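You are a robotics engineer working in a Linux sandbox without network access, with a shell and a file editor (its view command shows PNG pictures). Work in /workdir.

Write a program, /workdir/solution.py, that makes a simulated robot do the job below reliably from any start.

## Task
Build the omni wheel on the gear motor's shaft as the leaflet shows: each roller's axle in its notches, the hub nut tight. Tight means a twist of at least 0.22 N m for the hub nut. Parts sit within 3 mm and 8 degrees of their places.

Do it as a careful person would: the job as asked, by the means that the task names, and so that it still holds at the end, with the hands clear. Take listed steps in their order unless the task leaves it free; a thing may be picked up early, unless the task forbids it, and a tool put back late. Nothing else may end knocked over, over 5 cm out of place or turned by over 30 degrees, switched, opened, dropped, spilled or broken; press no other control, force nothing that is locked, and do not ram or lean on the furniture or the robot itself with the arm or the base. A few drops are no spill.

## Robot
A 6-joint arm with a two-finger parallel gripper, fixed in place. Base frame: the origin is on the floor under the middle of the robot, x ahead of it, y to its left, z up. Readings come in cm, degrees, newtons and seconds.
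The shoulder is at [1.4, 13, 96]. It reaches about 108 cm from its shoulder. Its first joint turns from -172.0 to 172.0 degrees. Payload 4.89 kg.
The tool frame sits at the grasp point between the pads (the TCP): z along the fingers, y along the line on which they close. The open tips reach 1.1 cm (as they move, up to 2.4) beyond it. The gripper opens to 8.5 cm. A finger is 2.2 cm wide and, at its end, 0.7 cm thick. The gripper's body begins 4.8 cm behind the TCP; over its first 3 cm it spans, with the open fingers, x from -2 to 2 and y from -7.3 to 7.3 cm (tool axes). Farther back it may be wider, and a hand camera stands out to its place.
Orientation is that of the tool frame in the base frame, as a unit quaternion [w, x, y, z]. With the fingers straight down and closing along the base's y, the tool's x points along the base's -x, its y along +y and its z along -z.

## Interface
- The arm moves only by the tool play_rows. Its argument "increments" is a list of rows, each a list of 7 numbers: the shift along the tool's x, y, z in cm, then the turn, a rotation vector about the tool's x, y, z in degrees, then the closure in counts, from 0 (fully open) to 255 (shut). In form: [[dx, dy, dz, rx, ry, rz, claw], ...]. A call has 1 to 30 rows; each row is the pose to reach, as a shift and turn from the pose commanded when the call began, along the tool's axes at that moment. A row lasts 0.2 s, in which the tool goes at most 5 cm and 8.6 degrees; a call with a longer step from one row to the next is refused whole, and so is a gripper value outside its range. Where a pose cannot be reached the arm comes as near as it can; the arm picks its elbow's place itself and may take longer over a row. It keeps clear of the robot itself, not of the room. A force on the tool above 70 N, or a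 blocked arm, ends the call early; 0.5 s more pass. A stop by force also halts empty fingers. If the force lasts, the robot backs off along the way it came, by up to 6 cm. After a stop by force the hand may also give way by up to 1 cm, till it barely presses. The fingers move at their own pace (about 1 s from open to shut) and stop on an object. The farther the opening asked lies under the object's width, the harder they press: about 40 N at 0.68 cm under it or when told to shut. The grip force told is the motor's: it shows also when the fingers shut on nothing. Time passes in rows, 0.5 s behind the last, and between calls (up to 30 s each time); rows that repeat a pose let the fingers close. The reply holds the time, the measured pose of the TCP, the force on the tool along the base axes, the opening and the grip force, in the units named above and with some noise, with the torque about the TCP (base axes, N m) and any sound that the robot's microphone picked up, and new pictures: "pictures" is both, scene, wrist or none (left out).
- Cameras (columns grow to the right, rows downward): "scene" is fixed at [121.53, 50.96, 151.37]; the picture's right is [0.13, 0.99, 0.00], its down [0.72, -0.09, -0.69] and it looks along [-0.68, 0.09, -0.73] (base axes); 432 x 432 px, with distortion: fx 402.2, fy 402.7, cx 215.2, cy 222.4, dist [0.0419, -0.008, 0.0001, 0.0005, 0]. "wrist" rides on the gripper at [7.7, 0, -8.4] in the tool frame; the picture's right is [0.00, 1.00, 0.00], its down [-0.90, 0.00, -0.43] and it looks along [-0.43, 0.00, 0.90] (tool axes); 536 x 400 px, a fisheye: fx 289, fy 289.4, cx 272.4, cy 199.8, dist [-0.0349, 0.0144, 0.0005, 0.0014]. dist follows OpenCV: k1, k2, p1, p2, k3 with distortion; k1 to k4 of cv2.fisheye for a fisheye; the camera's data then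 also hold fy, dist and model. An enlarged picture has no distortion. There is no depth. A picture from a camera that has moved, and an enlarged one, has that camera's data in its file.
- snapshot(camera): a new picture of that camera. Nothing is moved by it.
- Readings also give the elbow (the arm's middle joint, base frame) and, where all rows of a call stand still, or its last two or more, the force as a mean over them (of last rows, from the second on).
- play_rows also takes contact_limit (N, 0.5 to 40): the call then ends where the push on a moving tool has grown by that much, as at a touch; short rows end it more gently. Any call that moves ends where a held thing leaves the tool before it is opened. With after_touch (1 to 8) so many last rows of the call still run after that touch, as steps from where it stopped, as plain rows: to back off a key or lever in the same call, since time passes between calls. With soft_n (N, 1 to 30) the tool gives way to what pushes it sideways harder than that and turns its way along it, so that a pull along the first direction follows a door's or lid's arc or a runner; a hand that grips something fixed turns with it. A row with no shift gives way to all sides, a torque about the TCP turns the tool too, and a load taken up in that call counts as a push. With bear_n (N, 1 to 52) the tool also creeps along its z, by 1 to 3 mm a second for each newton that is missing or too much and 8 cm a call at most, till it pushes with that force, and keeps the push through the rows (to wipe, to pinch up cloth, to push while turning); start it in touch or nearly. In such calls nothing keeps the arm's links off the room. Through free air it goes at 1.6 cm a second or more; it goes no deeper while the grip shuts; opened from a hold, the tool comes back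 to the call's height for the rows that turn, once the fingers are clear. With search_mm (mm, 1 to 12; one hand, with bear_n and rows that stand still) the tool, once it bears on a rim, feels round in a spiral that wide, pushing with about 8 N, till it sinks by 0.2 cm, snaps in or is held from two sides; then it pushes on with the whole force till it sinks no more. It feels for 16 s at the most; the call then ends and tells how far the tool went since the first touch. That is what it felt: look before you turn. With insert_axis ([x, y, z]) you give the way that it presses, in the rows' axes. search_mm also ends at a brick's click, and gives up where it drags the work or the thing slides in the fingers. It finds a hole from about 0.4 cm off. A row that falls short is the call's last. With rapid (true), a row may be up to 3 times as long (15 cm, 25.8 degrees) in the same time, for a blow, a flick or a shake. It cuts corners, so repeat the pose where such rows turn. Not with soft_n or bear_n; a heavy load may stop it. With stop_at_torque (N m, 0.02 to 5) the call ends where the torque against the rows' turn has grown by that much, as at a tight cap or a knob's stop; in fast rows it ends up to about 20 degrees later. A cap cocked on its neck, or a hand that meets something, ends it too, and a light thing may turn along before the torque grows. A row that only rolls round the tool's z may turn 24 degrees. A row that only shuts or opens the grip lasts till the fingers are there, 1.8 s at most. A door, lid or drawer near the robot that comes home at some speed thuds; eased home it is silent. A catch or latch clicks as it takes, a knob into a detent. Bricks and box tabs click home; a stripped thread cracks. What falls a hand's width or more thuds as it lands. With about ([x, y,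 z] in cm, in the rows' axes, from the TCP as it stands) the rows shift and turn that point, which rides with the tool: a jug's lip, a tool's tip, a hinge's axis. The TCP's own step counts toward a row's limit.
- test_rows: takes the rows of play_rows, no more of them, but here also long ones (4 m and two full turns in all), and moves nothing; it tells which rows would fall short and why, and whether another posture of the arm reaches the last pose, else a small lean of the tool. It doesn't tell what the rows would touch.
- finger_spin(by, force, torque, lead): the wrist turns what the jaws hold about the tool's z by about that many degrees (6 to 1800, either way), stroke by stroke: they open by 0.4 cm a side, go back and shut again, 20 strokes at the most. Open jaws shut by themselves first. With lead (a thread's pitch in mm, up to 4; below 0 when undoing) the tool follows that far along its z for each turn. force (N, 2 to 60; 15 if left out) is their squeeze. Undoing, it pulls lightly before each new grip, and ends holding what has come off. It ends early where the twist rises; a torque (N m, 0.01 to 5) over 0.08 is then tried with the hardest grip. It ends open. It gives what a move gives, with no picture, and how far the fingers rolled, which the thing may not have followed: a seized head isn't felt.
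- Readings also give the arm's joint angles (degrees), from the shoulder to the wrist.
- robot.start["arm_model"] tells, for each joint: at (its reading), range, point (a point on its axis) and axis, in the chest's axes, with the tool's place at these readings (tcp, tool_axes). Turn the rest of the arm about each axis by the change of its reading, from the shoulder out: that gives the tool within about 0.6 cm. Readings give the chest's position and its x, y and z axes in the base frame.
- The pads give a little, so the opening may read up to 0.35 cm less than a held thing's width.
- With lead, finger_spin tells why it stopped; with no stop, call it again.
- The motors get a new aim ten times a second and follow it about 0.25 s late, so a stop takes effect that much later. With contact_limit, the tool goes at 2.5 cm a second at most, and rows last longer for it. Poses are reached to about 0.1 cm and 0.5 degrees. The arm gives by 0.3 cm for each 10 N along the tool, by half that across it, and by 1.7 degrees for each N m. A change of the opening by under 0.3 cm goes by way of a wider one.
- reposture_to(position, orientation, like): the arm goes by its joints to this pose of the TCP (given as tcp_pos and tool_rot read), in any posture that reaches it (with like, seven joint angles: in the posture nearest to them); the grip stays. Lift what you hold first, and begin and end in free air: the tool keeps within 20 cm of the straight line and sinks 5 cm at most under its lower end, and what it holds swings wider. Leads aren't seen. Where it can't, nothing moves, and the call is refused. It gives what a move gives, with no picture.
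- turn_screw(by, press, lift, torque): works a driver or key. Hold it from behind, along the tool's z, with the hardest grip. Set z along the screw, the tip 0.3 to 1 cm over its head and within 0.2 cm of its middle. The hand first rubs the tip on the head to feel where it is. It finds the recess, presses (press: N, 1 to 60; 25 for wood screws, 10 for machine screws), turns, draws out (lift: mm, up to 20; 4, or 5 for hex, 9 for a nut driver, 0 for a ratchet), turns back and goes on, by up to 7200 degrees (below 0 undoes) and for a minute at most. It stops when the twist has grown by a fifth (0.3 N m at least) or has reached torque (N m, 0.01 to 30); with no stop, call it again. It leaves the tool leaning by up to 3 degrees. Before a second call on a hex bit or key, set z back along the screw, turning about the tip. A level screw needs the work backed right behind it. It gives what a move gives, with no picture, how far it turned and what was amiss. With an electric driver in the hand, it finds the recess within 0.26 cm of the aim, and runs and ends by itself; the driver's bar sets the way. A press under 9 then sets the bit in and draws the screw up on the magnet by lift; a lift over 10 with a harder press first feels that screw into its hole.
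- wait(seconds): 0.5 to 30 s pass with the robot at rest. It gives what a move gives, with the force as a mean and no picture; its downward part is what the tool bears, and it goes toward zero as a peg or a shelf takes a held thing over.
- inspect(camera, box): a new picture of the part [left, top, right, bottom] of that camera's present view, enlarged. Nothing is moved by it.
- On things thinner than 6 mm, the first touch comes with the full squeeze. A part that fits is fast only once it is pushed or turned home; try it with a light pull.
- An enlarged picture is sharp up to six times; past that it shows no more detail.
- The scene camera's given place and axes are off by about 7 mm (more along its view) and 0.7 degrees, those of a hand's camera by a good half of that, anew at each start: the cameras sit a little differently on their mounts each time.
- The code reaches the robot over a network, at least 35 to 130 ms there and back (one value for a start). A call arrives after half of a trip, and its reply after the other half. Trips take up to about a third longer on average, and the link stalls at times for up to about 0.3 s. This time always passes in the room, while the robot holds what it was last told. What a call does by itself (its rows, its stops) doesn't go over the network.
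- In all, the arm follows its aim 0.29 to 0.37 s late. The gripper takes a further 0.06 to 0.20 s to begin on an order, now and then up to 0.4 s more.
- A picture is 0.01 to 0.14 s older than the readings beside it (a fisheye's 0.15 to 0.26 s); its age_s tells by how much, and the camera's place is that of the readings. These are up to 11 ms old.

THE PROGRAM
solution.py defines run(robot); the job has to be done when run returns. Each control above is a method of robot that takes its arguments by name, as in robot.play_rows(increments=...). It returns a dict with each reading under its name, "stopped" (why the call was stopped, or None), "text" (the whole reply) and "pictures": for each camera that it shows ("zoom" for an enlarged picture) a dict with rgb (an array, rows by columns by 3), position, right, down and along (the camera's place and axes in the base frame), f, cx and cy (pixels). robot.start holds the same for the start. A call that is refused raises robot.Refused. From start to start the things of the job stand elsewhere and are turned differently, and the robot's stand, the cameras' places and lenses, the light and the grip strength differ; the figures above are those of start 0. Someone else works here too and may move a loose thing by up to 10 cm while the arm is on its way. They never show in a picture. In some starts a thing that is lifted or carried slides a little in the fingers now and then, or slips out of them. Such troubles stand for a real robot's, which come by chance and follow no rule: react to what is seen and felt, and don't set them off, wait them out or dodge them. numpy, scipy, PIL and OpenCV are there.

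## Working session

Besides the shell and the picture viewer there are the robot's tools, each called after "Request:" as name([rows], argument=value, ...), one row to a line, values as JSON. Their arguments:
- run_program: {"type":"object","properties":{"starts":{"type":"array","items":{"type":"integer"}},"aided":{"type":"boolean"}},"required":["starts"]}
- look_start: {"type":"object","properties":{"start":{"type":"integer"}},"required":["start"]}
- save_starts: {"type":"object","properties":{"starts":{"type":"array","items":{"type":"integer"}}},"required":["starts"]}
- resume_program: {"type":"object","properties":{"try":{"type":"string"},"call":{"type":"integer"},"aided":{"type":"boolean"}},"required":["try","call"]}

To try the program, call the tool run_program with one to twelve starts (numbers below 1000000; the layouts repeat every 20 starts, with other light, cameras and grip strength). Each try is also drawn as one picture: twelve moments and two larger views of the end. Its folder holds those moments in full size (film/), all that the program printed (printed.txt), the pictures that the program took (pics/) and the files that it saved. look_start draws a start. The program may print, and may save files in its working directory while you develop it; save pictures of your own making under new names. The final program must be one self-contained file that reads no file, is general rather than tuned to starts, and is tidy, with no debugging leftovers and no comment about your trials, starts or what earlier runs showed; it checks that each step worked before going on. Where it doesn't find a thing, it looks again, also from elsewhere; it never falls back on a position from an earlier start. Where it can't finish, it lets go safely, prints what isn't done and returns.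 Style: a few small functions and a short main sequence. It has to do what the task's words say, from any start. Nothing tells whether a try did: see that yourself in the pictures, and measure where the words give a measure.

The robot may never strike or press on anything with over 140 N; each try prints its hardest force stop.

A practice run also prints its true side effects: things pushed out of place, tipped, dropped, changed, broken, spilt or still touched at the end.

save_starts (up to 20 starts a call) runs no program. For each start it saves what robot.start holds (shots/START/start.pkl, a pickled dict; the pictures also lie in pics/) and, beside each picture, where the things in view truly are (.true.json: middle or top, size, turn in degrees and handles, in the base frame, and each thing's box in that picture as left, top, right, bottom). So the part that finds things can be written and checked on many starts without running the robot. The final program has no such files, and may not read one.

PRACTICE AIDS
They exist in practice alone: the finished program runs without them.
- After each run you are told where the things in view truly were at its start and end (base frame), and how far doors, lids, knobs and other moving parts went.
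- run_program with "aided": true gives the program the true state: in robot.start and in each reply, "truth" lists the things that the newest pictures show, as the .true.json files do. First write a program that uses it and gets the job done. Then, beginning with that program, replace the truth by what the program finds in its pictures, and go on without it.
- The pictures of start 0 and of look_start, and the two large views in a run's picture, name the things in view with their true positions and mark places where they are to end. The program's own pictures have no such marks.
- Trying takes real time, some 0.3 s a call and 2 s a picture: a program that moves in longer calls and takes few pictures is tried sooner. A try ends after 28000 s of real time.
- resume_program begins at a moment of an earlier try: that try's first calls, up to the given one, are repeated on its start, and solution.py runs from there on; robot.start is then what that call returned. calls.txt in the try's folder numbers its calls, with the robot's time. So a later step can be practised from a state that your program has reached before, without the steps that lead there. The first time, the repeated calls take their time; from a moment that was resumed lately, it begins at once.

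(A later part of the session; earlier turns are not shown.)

View /workdir/v/a.png

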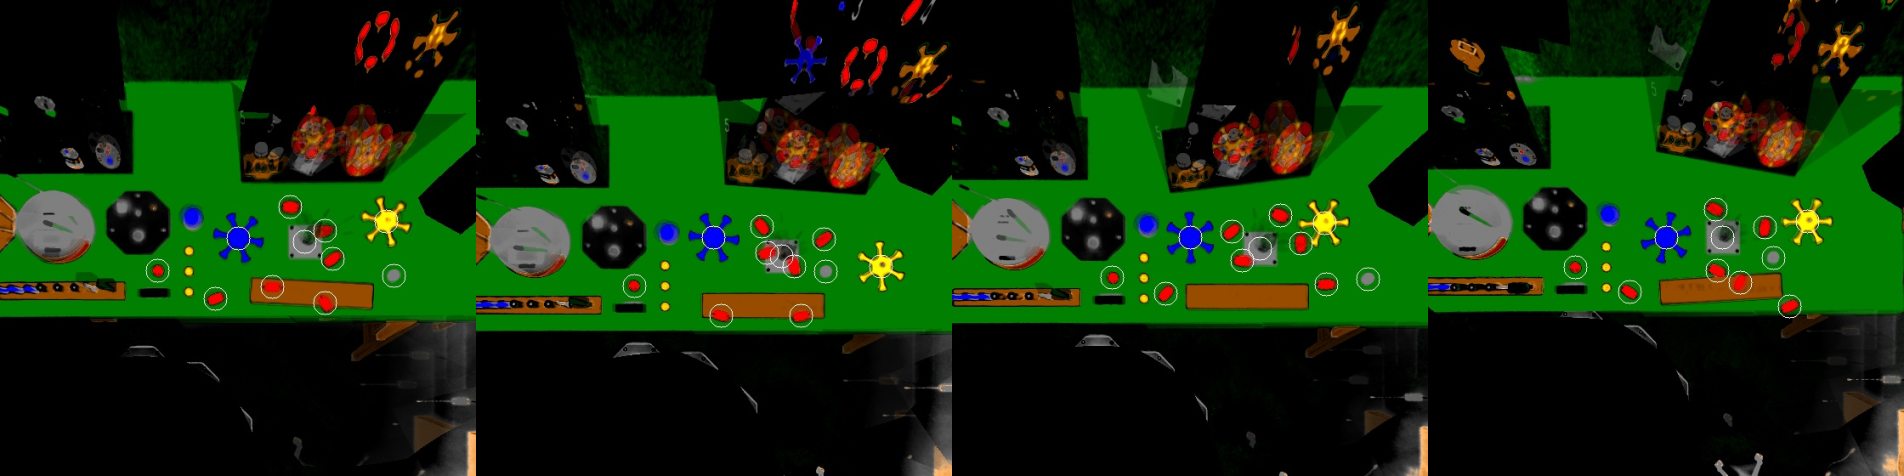

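```bash
cd /workdir && ls && cat mk.sh && wc -l p1_sight.py p2_arm.py p3_job.py dbg.py && cat p1_sight.py
```

```text
an5.py
an5b.py
base.py
cal1.py
cal2.py
col.py
dbg.py
e1.py
e2.py
e3.py
e4.py
e5.py
e6.py
ed.py
eng.py
gv.py
meas.py
mk.sh
mod.py
mont.py
ov.py
p1_sight.py
p2_arm.py
p3_job.py
p4_test.py
pics
runs
shots
sol_v1_dbg.py
solution.py
start0
t1.py
t2.py
t3.py
v
x0.py
x1.py
x2.py
cd /workdir; cat p1_sight.py p2_arm.py p3_job.py $1 dbg.py > solution.py && python3 -c "import solution"
  350 p1_sight.py
  163 p2_arm.py
  578 p3_job.py
   80 dbg.py
 1171 total
"""Builds the omni wheel on the gear motor: hub, six rollers, cover, nut.

Lengths are in cm. A pose is a 4 x 4 matrix in the base frame.
"""
from collections import namedtuple
from dataclasses import make_dataclass
from itertools import product

import cv2
import numpy as np
from numpy.linalg import inv, norm
from scipy.spatial.transform import Rotation

# The kit. Heights on the motor count from the bench top, those on the wheel from the hub's underside.
HUB_ARM = [(2.876, 0.42), (5.332, 0.422), (6.993, 1.364), (7.219, 0.595)]
COVER_ARM = [(2.872, 0.418), (5.487, 0.418), (6.935, 1.252), (7.13, 0.58)]
ROLLER_MID, ROLLER_END, ROLLER_HALF = 1.393, 1.083, 2.115
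PLATE_HALF, GEARBOX_RADIUS, NUT_RADIUS = 5.0, 1.85, 1.74
GEARBOX_TOP, SHOULDER, HEX_TOP, SHAFT_TIP = 6.95, 7.6, 10.5, 12.1
ARMS_TOP, BOSS_TOP, COVER_HEIGHT = 1.2, 3.0, 1.9
AXLE_RADIUS, AXLE_HEIGHT = 6.0, 0.78
THREAD, PITCH_MM, TIGHT_NM = 0.7, 1.25, 0.22

# The robot.
UPPER_ARM, FOREARM, SIDE_STEP, WRIST, HAND = 42.5, 39.2, 13.4, 10.0, 24.2
CAMERA_AT, CAMERA_TILT = (7.69, 0.0, -8.42), 25.5
BENCH_BELOW_CHEST = 22.0
TRAVEL, READY = 17.0, 6.0


class Setback(Exception):
    """A step did not work out and has to be begun anew."""


# ---------------------------------------------------------------- geometry

def pose_of(shift=(0, 0, 0), turn=(0, 0, 0)):
    """A pose from a shift and a rotation vector in degrees."""
    pose = np.eye(4)
    pose[:3, :3] = cv2.Rodrigues(np.radians(np.array(turn, float)))[0]
    pose[:3, 3] = shift
    return pose


def spin(degrees):
    return pose_of(turn=(0, 0, degrees))


def raised(pose, height):
    return pose_of((0, 0, height)) @ pose


def turn_of(pose):
    return Rotation.from_matrix(pose[:3, :3]).as_rotvec(degrees=True)


def carry(pose, points):
    return np.asarray(points, float) @ pose[:3, :3].T + pose[:3, 3]


def unit(v):
    return v / (norm(v, axis=-1, keepdims=True) + 1e-12)


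def heading(v):
    return np.degrees(np.arctan2(v[1], v[0]))


def toward(degrees):
    return np.array([np.cos(np.radians(degrees)), np.sin(np.radians(degrees)), 0.0])


def wrap(degrees, period=360):
    return (degrees + period / 2) % period - period / 2


def slant(axis):
    """Degrees between an axis and straight up."""
    return np.degrees(np.arccos(np.clip(axis[2], -1, 1)))


def apart(a, b):
    """Level distance between two poses."""
    return norm(a[:2, 3] - b[:2, 3])


def circle(radius, count):
    angles = np.arange(count) * 2 * np.pi / count
    return radius * np.c_[np.cos(angles), np.sin(angles)]


def star(half_arm):
    arm = np.vstack([np.array(half_arm) * [1, -1], half_arm[::-1]])
    return np.vstack([arm @ spin(60 * k)[:2, :2].T for k in range(6)])


# ---------------------------------------------------------------- outlines of the parts

def rim(polygon, height, eye, counts, near_side=False):
    """Points and tangents on a level polygon's edges, on those that face away from the eye or toward it."""
    points, tangents = [], []
    for i, (a, b) in enumerate(zip(polygon, np.roll(polygon, -1, 0))):
        count = counts[i % len(counts)]
        points += [[*(a + (b - a) * (k + 1) / (count + 1)), height] for k in range(count)]
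        tangents += [[*unit(b - a), 0]] * count
    points, tangents = np.array(points), np.array(tangents)
    facing = np.cross(unit(eye - points), tangents)[:, 2]
    keep = facing > 0.3 if near_side else facing < 0.05
    return points[keep], tangents[keep]


def star_outline(half_arm, height):
    return lambda eye: rim(star(half_arm), height, eye, [8, 4, 2, 3, 2, 4, 8, 7])


def gearbox_outline(eye):
    return rim(circle(GEARBOX_RADIUS, 96), GEARBOX_TOP, eye, [1])


def nut_outline(eye):
    top = rim(circle(NUT_RADIUS, 96), 1.57, eye, [1])
    foot = rim(circle(NUT_RADIUS, 96), 0.25, eye, [1], near_side=True)
    return np.vstack([top[0], foot[0]]), np.vstack([top[1], foot[1]])


def roller_outline(eye):
    """The barrel's silhouette; its axle lies along x."""
    bulge = (ROLLER_MID - ROLLER_END) / ROLLER_HALF ** 2
    along = np.tile(np.linspace(-0.92, 0.92, 24) * ROLLER_HALF, 2)
    radius = ROLLER_MID - bulge * along ** 2
    grazing = np.arccos(np.clip((radius - 2 * bulge * along * (eye[0] - along)) / norm(eye[1:]), -1, 1))
    angle = np.arctan2(eye[2], eye[1]) + grazing * np.repeat([1, -1], 24)
    points = [np.c_[along, radius * np.cos(angle), radius * np.sin(angle)]]
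    tangents = [unit(np.cross(eye - points[0], np.c_[2 * bulge * along, np.cos(angle), np.sin(angle)]))]
    ring = circle(1, 36)
    for end in (-1, 1):
        edge = np.c_[np.full(36, end * ROLLER_HALF), ROLLER_END * ring]
        sight = unit(eye - edge)
        side = (sight * np.c_[np.full(36, 2 * bulge * end * ROLLER_HALF), ring]).sum(1)
        face = sight[:, 0] * end
        keep = (side > 0.1) & (face < 0) | (side < -0.1) & (face > 0.3)
        points.append(edge[keep])
        tangents.append((np.c_[np.zeros(36), -ring[:, 1], ring[:, 0]] * np.sign(sight[:, :1]))[keep])
    return np.vstack(points), np.vstack(tangents)


# rest: height of the part's origin when it lies on the bench; period: degrees after which it looks the same;
# rough: how far its true edge may lie from the outline.
Part = make_dataclass("Part", "name colour outline footprint rest period rough".split(), eq=False)
BARREL = np.array([(-2.1, -1.1), (-0.8, -1.4), (0.8, -1.4), (2.1, -1.1), (2.1, 1.1), (0.8, 1.4), (-0.8, 1.4), (-2.1, 1.1)])
HUB = Part("hub", "blue", star_outline(HUB_ARM, 1.15), star(HUB_ARM), 0.0, 60, 0.05)
COVER = Part("cover", "yellow", star_outline(COVER_ARM, 0.46), star(COVER_ARM), 0.0, 60, 0.05)
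ROLLER = Part("roller", "red", roller_outline, BARREL, 1.3, 180, 0.05)
NUT = Part("nut", "dark", nut_outline, circle(1.8, 24), 0.0, 5, 0.1)
PLATE = Part("plate", "dark", None, PLATE_HALF * np.array([(1, -1), (1, 1), (-1, 1), (-1, -1)]), 0.0, 90, 0.0)
GEARBOX = Part("gearbox", "bright", gearbox_outline, circle(GEARBOX_RADIUS, 24), 0.0, 5, 0.04)
STARS = (HUB, COVER)


# ---------------------------------------------------------------- pictures

CONTRAST = {"blue": (-1, 0, 1), "red": (1, -1.3, 0), "yellow": (0.5, 0.5, -1), "dark": (-0.3, -0.4, -0.3),
            "bright": (0, 0.5, 0.5)}


def ramp(x, zero, one):
    return np.clip((x - zero) / (one - zero), 0, 1)


def likeness(pixels, colour):
    """0 to 1 for each pixel; pixels are scaled so that the bench top reads (1, 1, 1)."""
    light = pixels.mean(-1) + 0.01
    r, g, b = np.moveaxis(pixels + 0.01, -1, 0) / (3 * light)
    if colour == "blue":
        return ramp(b - r, 0.10, 0.28)
    if colour == "red":
        return ramp(r - g, 0.20, 0.38)
    if colour == "yellow":
        return ramp(g - b, 0.15, 0.27) * ramp(g, 0.3, 0.35)
    if colour == "dark":
        return ramp(light, 0.55, 0.35) * ramp(abs(r - b), 0.25, 0.15)
    if colour == "bright":
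        return ramp(light * (g + b), 0.27, 0.42)
    if colour == "wood":
        return ramp(r - b, 0.12, 0.16) * ramp(r - b, 0.42, 0.34) * ramp(r - g, 0.28, 0.2)
    return ramp(g, 0.318, 0.326) * ramp(abs(r - b), 0.07, 0.04) * ramp(light, 0.4, 0.55)


class Shot:
    """A picture with its camera. mount is the error of the camera's given place: shift, then turn."""

    def __init__(self, picture, bench_colour, mount):
        self.picture, self.mount = picture, mount
        self.given = np.eye(4)
        self.given[:3, :3] = Rotation.from_matrix(np.array([picture[k] for k in ("right", "down", "along")]).T).as_matrix()
        self.given[:3, 3] = picture["position"]
        self.tool = self.given @ inv(pose_of(CAMERA_AT, (0, -CAMERA_TILT, 0)) @ spin(90))
        self.pixels = picture["rgb"].astype(np.float32) / np.float32(bench_colour)
        sample = self.pixels[::4, ::4].reshape(-1, 3)
        light = sample.mean(1)
        bench = (np.ptp(sample, axis=1) < 0.06 * light) & (light > 0.45)
        if bench.sum() > 100:
            self.pixels /= np.median(light[bench])

    def camera(self, mount=None):
        mount = self.mount if mount is None else mount
        return self.given @ pose_of(mount[:3], mount[3:])

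    def project(self, points, mount=None):
        pic = self.picture
        seen = carry(inv(self.camera(mount)), points)
        off = norm(seen[..., :2], axis=-1, keepdims=True) + 1e-9
        fisheye = pic.get("model") == "fisheye"
        bend = np.arctan2(off, seen[..., 2:]) if fisheye else off / np.maximum(seen[..., 2:], 1e-3)
        factors = list(pic.get("dist", ()))[:4 if fisheye else 2]
        bend = bend * (1 + sum(k * np.minimum(bend, 1.6) ** (2 * i + 2) for i, k in enumerate(factors)))
        return seen[..., :2] / off * bend * [pic["f"], pic.get("fy", pic["f"])] + [pic["cx"] - 0.5, pic["cy"] - 0.5]

    def sample(self, at):
        at = np.clip(at, -1e4, 1e4).astype(np.float32)
        return cv2.remap(self.pixels, at[..., 0], at[..., 1], cv2.INTER_LINEAR, borderMode=cv2.BORDER_REPLICATE)

    def inside(self, at, border=4):
        return ((at > border) & (at < np.array(self.pixels.shape[1::-1]) - 1 - border)).all(-1)

    def clear(self, points):
        """Which points are in the picture and, in a hand camera's, not behind the open fingers."""
        good = self.inside(self.project(points))
        if self.picture.get("model") == "radial":
            return good
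        seen = unit(carry(inv(self.camera()), points))
        between = (abs(seen[..., 0]) < 0.24) & (seen[..., 1] < 0.5)
        return good & (seen[..., 2] > 0.55) & ((seen[..., 1] < 0.11) | between)


class Chart:
    """The view from straight above onto a level plane, merged from several shots, colour by colour."""

    def __init__(self, shots, centre, half, step=0.25, wheel=None):
        ticks = np.arange(-half, half, step)
        x, y = np.meshgrid(centre[0] + ticks, centre[1] + ticks)
        self.points, self.step = np.dstack([x, y, np.full_like(x, centre[2])]), step
        self.layers = {colour: np.zeros(x.shape, np.float32) for colour in ("blue", "red", "yellow", "dark", "wood", "bench")}
        total = np.full(x.shape, 1e-6, np.float32)
        for shot in shots:
            sight = unit(shot.camera()[:3, 3] - self.points)
            weight = shot.clear(self.points) * sight[..., 2] ** 4
            if wheel is not None:
                passes = self.points + sight * (wheel[2, 3] + 1 - centre[2]) / sight[..., 2:]
                weight *= norm(passes[..., :2] - wheel[:2, 3], axis=-1) > 8.2
            pixels = shot.sample(shot.project(self.points))
            total += weight
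            for colour, layer in self.layers.items():
                layer += weight * likeness(pixels, colour)
        for layer in self.layers.values():
            layer /= total

    def stencils(self, part, yaw):
        """The part's footprint and a band round it, each summing to one."""
        size = int(abs(part.footprint).max() * 1.45 / self.step) + int(1 / self.step)
        body = np.zeros((2 * size + 1,) * 2, np.uint8)
        corners = part.footprint @ spin(yaw)[:2, :2].T / self.step + size
        cv2.fillPoly(body, [np.int32(corners * 16)], 1, shift=4)
        gap = cv2.distanceTransform(1 - body, cv2.DIST_L2, 3) * self.step
        band = (gap > 0.3) & (gap < 1.1)
        return np.float32(body / body.sum()), np.float32(band / band.sum())

    def on_bench(self, pose, part):
        """Whether the bench top shows round this place, as it does not round a drawing on a leaflet."""
        gap = norm(self.points[..., :2] - pose[:2, 3], axis=-1) - abs(part.footprint).max()
        return self.layers["bench"][(gap > 1) & (gap < 6)].mean() > 0.15

    def find(self, part, least=0.4):
        """Level poses at which the part's footprint shows, the best first."""
        own = self.layers[part.colour]
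        plain = self.layers["bench"] + self.layers["wood"]
        foreign = own + (0.6 if part.colour == "dark" else 0.1) * (1 - np.minimum(plain, 1))
        yaws = np.arange(0, part.period, 10 if part is ROLLER else 5)
        scores = np.array([cv2.filter2D(own, -1, body) - cv2.filter2D(foreign, -1, band)
                           for body, band in (self.stencils(part, yaw) for yaw in yaws)])
        score, found = scores.max(0), []
        while score.max() > least:
            at = np.unravel_index(score.argmax(), score.shape)
            found.append(pose_of(self.points[at], (0, 0, yaws[scores[(slice(None), *at)].argmax()])))
            dbg_scores.append(round(float(score.max()), 2))  #DBG
            local = carry(inv(found[-1]), self.points)[..., :2]
            score[(abs(local) < abs(part.footprint).max(0) + 0.9).all(-1)] = 0
        return found


def trace(shot, part, pose, reach):
    """Seeks the part's edge across its expected outline. Gives the points with a hit, the hits, their normals,
    the pixels per cm and how many points were tried."""
    eye = carry(inv(pose), shot.camera()[:3, 3])
    points, tangents = part.outline(eye)
    at = shot.project(carry(pose, points))
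    run = unit(shot.project(carry(pose, points + 0.01 * tangents)) - at)
    normals = np.c_[-run[:, 1], run[:, 0]]
    scale = shot.picture["f"] / norm(eye)
    span, k = max(3, int(reach * scale)), 4
    offsets = np.arange(-span - k, span + k + 1)
    profiles = shot.sample(at[:, None] + normals[:, None] * offsets[:, None])
    sums = np.cumsum(np.pad(likeness(profiles, part.colour), ((0, 0), (1, 0))), 1)
    i, rows = np.arange(k, len(offsets) - k), np.arange(len(points))
    steps = (sums[:, i] - sums[:, i - k] - sums[:, i + k + 1] + sums[:, i + 1]) / k
    best = np.argmax(steps - 0.15 * abs(offsets[i]) / span, 1)
    window = profiles[rows[:, None], best[:, None] + np.arange(2 * k + 1)] @ np.float32(CONTRAST[part.colour])
    fall = np.maximum(-np.diff(window), 0) ** 2
    hits = at + normals * (offsets[best] + fall @ (np.arange(2 * k) + 0.5) / (fall.sum(1) + 1e-9))[:, None]
    good = (steps[rows, best] > 0.55) & shot.inside(hits)
    return points[good], hits[good], normals[good], scale, max(shot.inside(at).sum(), len(points) / 2)


def fit(shots, part, guess, slack, reach=0.8, mount_slack=(0,) * 6):
    """The pose that lays the part's outline on its edges in all shots, the share of the outline that fits in
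    the worst shot, and the camera's mount. slack: how far each of shift and turn may differ from the guess."""
    start = np.r_[np.zeros(6), shots[0].mount]
    spread = np.r_[slack, mount_slack].astype(float)
    free, x = np.flatnonzero(spread), start.copy()

    def misses(x):
        pose = guess @ pose_of(x[:3], x[3:6])
        return [((shot.project(carry(pose, points), x[6:]) - hits) * normals).sum(1) / scale
                for shot, (points, hits, normals, scale, _) in zip(shots, marks)]

    for width in reach * np.array([1, 1, 0.6, 0.35, 0.2, 0.1, 0.07]):
        marks = [trace(shot, part, guess @ pose_of(x[:3], x[3:6]), max(width, 2 * part.rough)) for shot in shots]
        noise = max(width / 4, part.rough / 2.5)
        for _ in range(3):
            miss = np.concatenate(misses(x))
            slopes = np.array([np.concatenate(misses(x + 1e-3 * np.eye(12)[i])) - miss for i in free]) / 1e-3
            weights = 1 / (noise ** 2 + miss ** 2)
            x[free] -= np.linalg.solve(slopes * weights @ slopes.T + np.diag(spread[free] ** -2),
                                       slopes @ (weights * miss) + (x - start)[free] / spread[free] ** 2)
        if any(mount_slack):
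            shots[0].mount[:] = x[6:]
    share = min((abs(miss) < part.rough).sum() / mark[4] for miss, mark in zip(misses(x), marks))
    dbg_fit(shots, part, guess @ pose_of(x[:3], x[3:6]), share)  #DBG
    return guess @ pose_of(x[:3], x[3:6]), share


def hexagon_yaw(shots, centre):
    """The heading of a corner of the shaft's hexagon, from the directions of the edges on its top."""
    x, y = np.meshgrid(*[np.arange(-0.9, 0.9, 0.01)] * 2)
    band, total = (np.hypot(x, y) > 0.54) & (np.hypot(x, y) < 0.72), 0
    for shot in shots:
        grey = cv2.GaussianBlur(shot.sample(shot.project(centre + np.dstack([x, y, 0 * x]))).mean(-1), (0, 0), 1.5)
        slope = cv2.Scharr(grey, -1, 1, 0) + 1j * cv2.Scharr(grey, -1, 0, 1)
        total += (abs(slope) ** 2 * np.exp(6j * np.angle(slope)))[band].sum()
    return np.degrees(np.angle(total)) / 6 + 30
```

```bash
cd /workdir && cat p2_arm.py && cat dbg.py && cat ed.py
```

```text
# ---------------------------------------------------------------- the arm

FINGERS_DOWN = np.diag([-1.0, 1.0, -1.0, 1.0])


def tip(width):
    """How far the finger tips reach beyond the TCP at this opening."""
    return np.sqrt(5.75 ** 2 - (width / 2 - 0.57) ** 2) - 3.3


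def backed(pose, distance):
    return pose @ pose_of((0, 0, -distance))


class Arm:
    """Moves the tool. aim is the pose last commanded, from which the next rows count."""

    def __init__(self, robot):
        self.robot, self.reading, self.claw = robot, robot.start, 0
        self.base = np.add(robot.start["chest position"], robot.start["arm_model"]["point"][0])
        self.aim, self.trust = self.pose, 30

    @property
    def pose(self):
        pose = pose_of(self.reading["tcp_pos"])
        pose[:3, :3] = Rotation.from_quat(np.roll(self.reading["tool_rot"], -1)).as_matrix()
        return pose

    @property
    def width(self):
        return self.reading["width"]

    def polar(self, pose):
        """Bearing and radius from the arm's base, height, the tool's twist, and its lean outward and to the left."""
        offset = pose[:3, 3] - self.base
        local = spin(-heading(offset)) @ pose @ FINGERS_DOWN
        lean = -unit(local[:2, 2]) * slant(local[:3, 2])
        twist = heading((pose_of(turn=(-lean[1], lean[0], 0)) @ local)[:3, 0])
        return np.array([heading(offset), norm(offset[:2]), pose[2, 3], twist, *lean])

    def placed(self, bearing, radius, height, twist=0.0, out=0.0, left=0.0):
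        return (pose_of((*self.base[:2], 0), (0, 0, bearing)) @ pose_of((radius, 0, height), (left, -out, 0))
                @ spin(twist) @ FINGERS_DOWN)

    def wrist(self, pose):
        """The end of the forearm, the direction from there to the hand's side of the arm, and the last joint's angle."""
        centre = pose[:3, 3] - HAND * pose[:3, 2] - self.base
        side = toward(heading(centre) - np.degrees(np.arcsin(min(1, SIDE_STEP / norm(centre[:2])))) + 90)
        link = unit(np.cross(pose[:3, 2], side))
        end = self.base + centre - WRIST * link - SIDE_STEP * side
        return end, side, heading((-link @ pose[:3, 0], link @ pose[:3, 1]))

    def reaches(self, pose, spare=0.8):
        end, _, roll = self.wrist(pose)
        return norm(end - self.base) < UPPER_ARM + FOREARM - spare and abs(roll) < 165

    def drawn_in(self, pose):
        """The pose, brought toward the base as far as the reach asks."""
        place = self.polar(pose)
        while place[1] > 50 and norm(self.wrist(self.placed(*place))[0] - self.base) > UPPER_ARM + FOREARM - 0.4:
            place[1] -= 0.25
        return self.placed(*place)

    def vantage(self, point, twist=0.0, lean=0.0, height=TRAVEL):
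        """A pose that points at the point from this height above it, leaning no more than the reach asks."""
        bearing, radius = self.polar(pose_of(point))[:2]
        for out in np.arange(lean, 46, 5):
            pose = backed(self.placed(bearing, radius, point[2], twist, out), height / np.cos(np.radians(out)))
            if self.reaches(pose, 1.5):
                break
        return self.drawn_in(pose)

    def play(self, poses, **options):
        """Plays one row for each pose; tells whether the call ran to its end."""
        steps = [inv(self.aim) @ pose for pose in poses]
        rows = [[*map(float, step[:3, 3]), *map(float, turn_of(step)), self.claw] for step in steps]
        self.reading = self.robot.play_rows(increments=rows, **options)
        self.aim = poses[-1]
        if self.reading["stopped"] or "bear_n" in options or apart(self.pose, self.aim) > 2:
            self.resync()
        dbg_play(self, poses, options)  #DBG
        return not self.reading["stopped"]

    def resync(self):
        self.aim, self.trust = self.pose, 0.2

    def move(self, goal, pace=4.5, turn=8.0, rest=2, **options):
        """Goes to the goal on an arc round the base, at most pace cm and turn degrees a row."""
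        start, end = self.polar(self.aim), self.polar(goal)
        way = norm([np.radians(end[0] - start[0]) * max(start[1], end[1]), *(end - start)[1:3]])
        swing = abs((end - start)[[0, 3]].sum()) + norm((end - start)[4:]) + 0.02 * abs(end[0] - start[0]) * norm(end[4:])
        count = int(max(way / pace, swing / turn)) + 1
        poses = [self.placed(*place) for place in np.linspace(start, end, count + 1)[1:]] + [goal] * rest
        size = 20 if swing > 150 else 30
        if not all(self.play(poses[i:i + size], **options) for i in range(0, len(poses), size)):
            return False
        if rest and not options and way < 8:
            self.trust += 1
            miss = inv(self.aim) @ self.pose
            self.aim = self.aim @ pose_of(miss[:3, 3] / self.trust, turn_of(miss) / self.trust)
        return True

    def go(self, goal, **options):
        """A move through free air."""
        if not self.move(goal, **options):
            raise Setback(f"the arm was stopped: {self.reading['stopped']}")

    def grip(self, width):
        """Sets the opening; 0 shuts the fingers with their full force."""
        self.claw = int(np.interp(width, [0, 1.12, 2.15, 3.5, 5.24, 6.85, 8.53], [255, 220, 190, 150, 100, 50, 0]))
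        self.play([self.aim])
        self.play([self.aim] * 2)

    def press(self, force, search_mm):
        """Bears straight down and feels round for the way in."""
        down = [float(v) for v in -self.aim[2, :3]]
        self.play([self.aim] * 5, bear_n=force, search_mm=search_mm, insert_axis=down)


# ---------------------------------------------------------------- grasps

# A grasp in the part's frame: the tool's pose, the part's width between the pads, the opening to come with,
# and what speaks against it.
Grasp = namedtuple("Grasp", "tool width opening cost")


def grasp(twist, pitch, roll, width, lowest, cost, play=1.4, along=0.0):
    """A grasp whose lowest finger corner lies at the height lowest."""
    sin_pitch, sin_roll = np.sin(np.radians([pitch, roll]))
    height = lowest + 1.1 * abs(sin_pitch) + (width / 2 + 1.25) * abs(sin_roll)
    tool = (pose_of((along, 0, 0)) @ spin(twist) @ pose_of(turn=(roll, 0, 0))
            @ pose_of((0.8 * sin_pitch, 0, height), (0, -pitch, 0)) @ FINGERS_DOWN)
    return Grasp(backed(tool, tip(width)), width, width + play, cost + abs(pitch) / 15 + abs(roll) / 15)


def grasps_of(part):
    leans = (0, 10, 20, 30, 38, 45, 52)
    if part is HUB:
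        return [grasp(twist, pitch, 0, 2.6, ARMS_TOP + 0.25, 0) for twist in range(0, 360, 60) for pitch in leans]
    if part is COVER:
        return [grasp(twist, pitch, 0, 4.3, 0.72, 0) for twist in range(0, 360, 15) for pitch in leans]
    if part is NUT:
        return [grasp(twist, pitch, 0, 3.55, 0.35, 0, 1.6) for twist in range(0, 360, 15) for pitch in leans]
    pitches = sorted({*leans, *(-lean for lean in leans)})
    across = [grasp(twist, pitch, roll, 2.6, lowest, 1.2 * (lowest + 1) + 1.2 - play + abs(along), play, along)
              for twist, pitch, (roll, lowest), play, along
              in product((0, 180), pitches, ((0, -1), (0, -0.6), (12, -1.1), (-12, -1.1)), (1.2, 0.7), (0, 0.5, -0.5))]
    by_pins = [grasp(twist, pitch, 0, 5.8, -1.0, 2.2, 1.0) for twist in (90, 270) for pitch in pitches]
    return across + by_pins


def clearance(arm, tool, width, opening, obstacles):
    """The least distance between the obstacle points and the hand, on its way in along its axis, or the wrist."""
    x, y, z = carry(inv(tool), obstacles).T
    half, end = opening / 2, tip(width)
    boxes = [(0, 1.1, half + 0.75, end), (0, 1.1, half + 1.3, end - 0.6), (0, 1.4, half + 3.1, end - 3.6),
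             (0, 2.0, half + 3.7, end - 5.6), (0, 2.0, 7.0, -5.0), (-0.75, 4.6, 3.9, -8.0), (7.0, 3.5, 1.7, -7.8)]
    hand = min(np.maximum(np.maximum(abs(x - mid) - dx, abs(y) - dy), z - dz).min() for mid, dx, dy, dz in boxes)
    wrist, side, _ = arm.wrist(tool)
    links = [wrist + 7 * k * side for k in range(3)] + [wrist + 8 * k * unit(arm.base - wrist) for k in (1, 2)]
    return min(hand, min(norm(obstacles - link, axis=1).min() for link in links) - 5.5)
dbg_scores = []
dbg_last = {}
dbg_n = [0]
def dbg_fit(shots, part, pose, share): dbg_last[part.name] = (shots, part, pose, share)
def dbg_draw(tag, *names):
    import os
    ims = {}
    for name in names:
        if name not in dbg_last: continue
        shots, part, pose, share = dbg_last[name]
        for s in shots:
            im = ims.setdefault(id(s), s.picture['rgb'][..., ::-1].copy())
            P, _ = part.outline(carry(inv(pose), s.camera()[:3, 3]))
            for u in np.clip(s.project(carry(pose, P)), -1e3, 1e4): cv2.circle(im, tuple(int(v) for v in np.round(u)), 1, (255, 255, 0), -1)
    if ims:
        os.makedirs('dbg', exist_ok=True); dbg_n[0] += 1
        cv2.imwrite('dbg/%03d_%s.jpg' % (dbg_n[0], tag), np.hstack([cv2.copyMakeBorder(i, 0, 536 - i.shape[0], 0, 0, 0) for i in ims.values()]))
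def dbg_p(pose):
    e = Rotation.from_matrix(pose[:3, :3]).as_euler('ZYX', degrees=True)
    return '[%.2f %.2f %.2f | %.1f %.1f %.1f]' % (*pose[:3, 3], *e)
def log(*a): print(*[dbg_p(x) if isinstance(x, np.ndarray) and x.shape == (4, 4) else np.round(x, 2) if isinstance(x, (float, np.floating, np.ndarray)) else x for x in a], flush=True)
dbg_state = {}
import builtins
def print(*a, **k):
    with open('log.txt', 'a') as f: builtins.print(*a, file=f)
    if str(a[0]).startswith(('Not done', 'SETBACK', 'Done')): builtins.print(*a)
def dbg_play(arm, poses, options):
    r = arm.reading
    if r['stopped'] or options: print('   t=%.0f' % r['time_s'], list(options), 'stopped:', (r['stopped'] or '').replace('stopped in ', '')[:42], 'F', r['ft_force'], 'miss', dbg_p(inv(poses[-1]) @ arm.pose))
    if 'short' in r['text']: print('   SHORT', r['text'][:300].replace('\n', ' | '))
def dbg_truth(bench, part, pose):
    T = dbg_state.get('truth')
    if not T: return
    name = {'hub': 'notched hub', 'cover': 'hub cover', 'nut': 'hub nut'}.get(part.name, part.name)
    c = carry(pose, (0, 0, {'hub': 1.5, 'cover': .95, 'nut': .8}.get(part.name, 0)))
    T = [t for t in (T['things'] if isinstance(T, dict) else T) if t['name'] == name]
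    if not T: return
    t = min(T, key=lambda t: norm(c - t['centre']))
    print('      truth err', np.round(c - t['centre'], 2), 'yaw %.1f' % wrap(heading(pose[:3, 0]) - t['yaw'] - (90 if part is ROLLER else 30), part.period), 'tilt', t['tilt'])
def dbg_chart(bench):
    import os
    c = bench.chart; l = c.layers
    im = np.dstack([l['blue'] + .5 * l['dark'], .5 * l['bench'] + l['yellow'] + .3 * l['wood'] + .5 * l['dark'], l['red'] + l['yellow'] + .6 * l['wood'] + .5 * l['dark']])
    im = np.uint8(np.clip(im * 255, 0, 255)).copy()
    for n, ps in bench.leads.items():
        for p in ps: cv2.circle(im, tuple(int(v) for v in (p[:2, 3] - c.points[0, 0, :2]) / c.step), 14, (255, 255, 255), 1)
    os.makedirs('dbg', exist_ok=True); dbg_n[0] += 1; cv2.imwrite('dbg/%03d_chart.jpg' % dbg_n[0], im[::-1])
    print('survey', {n: len(p) for n, p in bench.leads.items()})
def dbg_obstacles(shot, points):
    im = shot.picture['rgb'][..., ::-1].copy()
    for P, c in zip(points, ((255, 255, 255), (0, 255, 0), (0, 255, 255), (255, 0, 0), (255, 0, 255), (0, 0, 0))):
        if len(P):
            for u in np.clip(shot.project(P), -1e3, 1e4): cv2.circle(im, tuple(int(v) for v in np.round(u)), 1, c, -1)
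    dbg_n[0] += 1; cv2.imwrite('dbg/%03d_obst.jpg' % dbg_n[0], im)
def dbg_save(bench, extra=None):
    import pickle
    d = {k: v for k, v in vars(bench).items() if k not in ('robot', 'arm', 'lens', 'chart', 'held')}
    d.update(held=bench.held and bench.held.name, aim=bench.arm.aim, claw=bench.arm.claw, trust=bench.arm.trust, base=bench.arm.base, lens=bench.lens.picture, extra=extra,
             chart=bench.chart and dict(points=bench.chart.points.astype('f4'), step=bench.chart.step, layers={'bench': bench.chart.layers['bench']}))
    pickle.dump(d, open('state%d.pk' % dbg_state['calls'], 'wb')); print('saved', dbg_state['calls'], d['held'])
def dbg_load(robot, path):
    import pickle, os
    os.makedirs('dbg', exist_ok=True)
    d = pickle.load(open(path, 'rb')); b = Bench.__new__(Bench); robot.start['arm_model'] = {'point': [[6., 0, 0]]}
    b.__dict__.update(d); b.robot = robot; b.arm = Arm(robot); b.arm.aim, b.arm.claw, b.arm.trust, b.arm.base = d['aim'], d['claw'], d['trust'], d['base']
    b.lens = Shot(d['lens'], b.colour, b.mount); b.chart = Chart.__new__(Chart); b.chart.__dict__.update(d['chart'])
    b.held = {p.name: p for p in (HUB, COVER, ROLLER, NUT)}.get(d['held']); dbg_state['calls'] = robot.n = int(path.split('state')[-1][:-3])
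    return b, d['extra']
class DbgRobot:
    def __init__(s, r): s._r = r; s.start = r.start; s.Refused = r.Refused; s.n = 0
    def __getattr__(s, k):
        def f(**kw):
            o = getattr(s._r, k)(**kw); s.n += 1; dbg_state['calls'] = s.n
            if o.get('truth'): dbg_state['truth'] = o['truth']
            return o
        return f
_run = run
def run(robot):
    np.set_printoptions(precision=2, suppress=True, linewidth=200)
    _run(DbgRobot(robot))
class Ed:
    def __init__(s,f): s.f=f; s.s=open(f).read()
    def rep(s,a,b):
        assert s.s.count(a)==1,(s.s.count(a),a)
        s.s=s.s.replace(a,b); return s
    def cut(s,a,b,new):
        i=s.s.index(a); j=s.s.index(b,i) if b else len(s.s); s.s=s.s[:i]+new+s.s[j:]; return s
    def save(s): open(s.f,'w').write(s.s)
```

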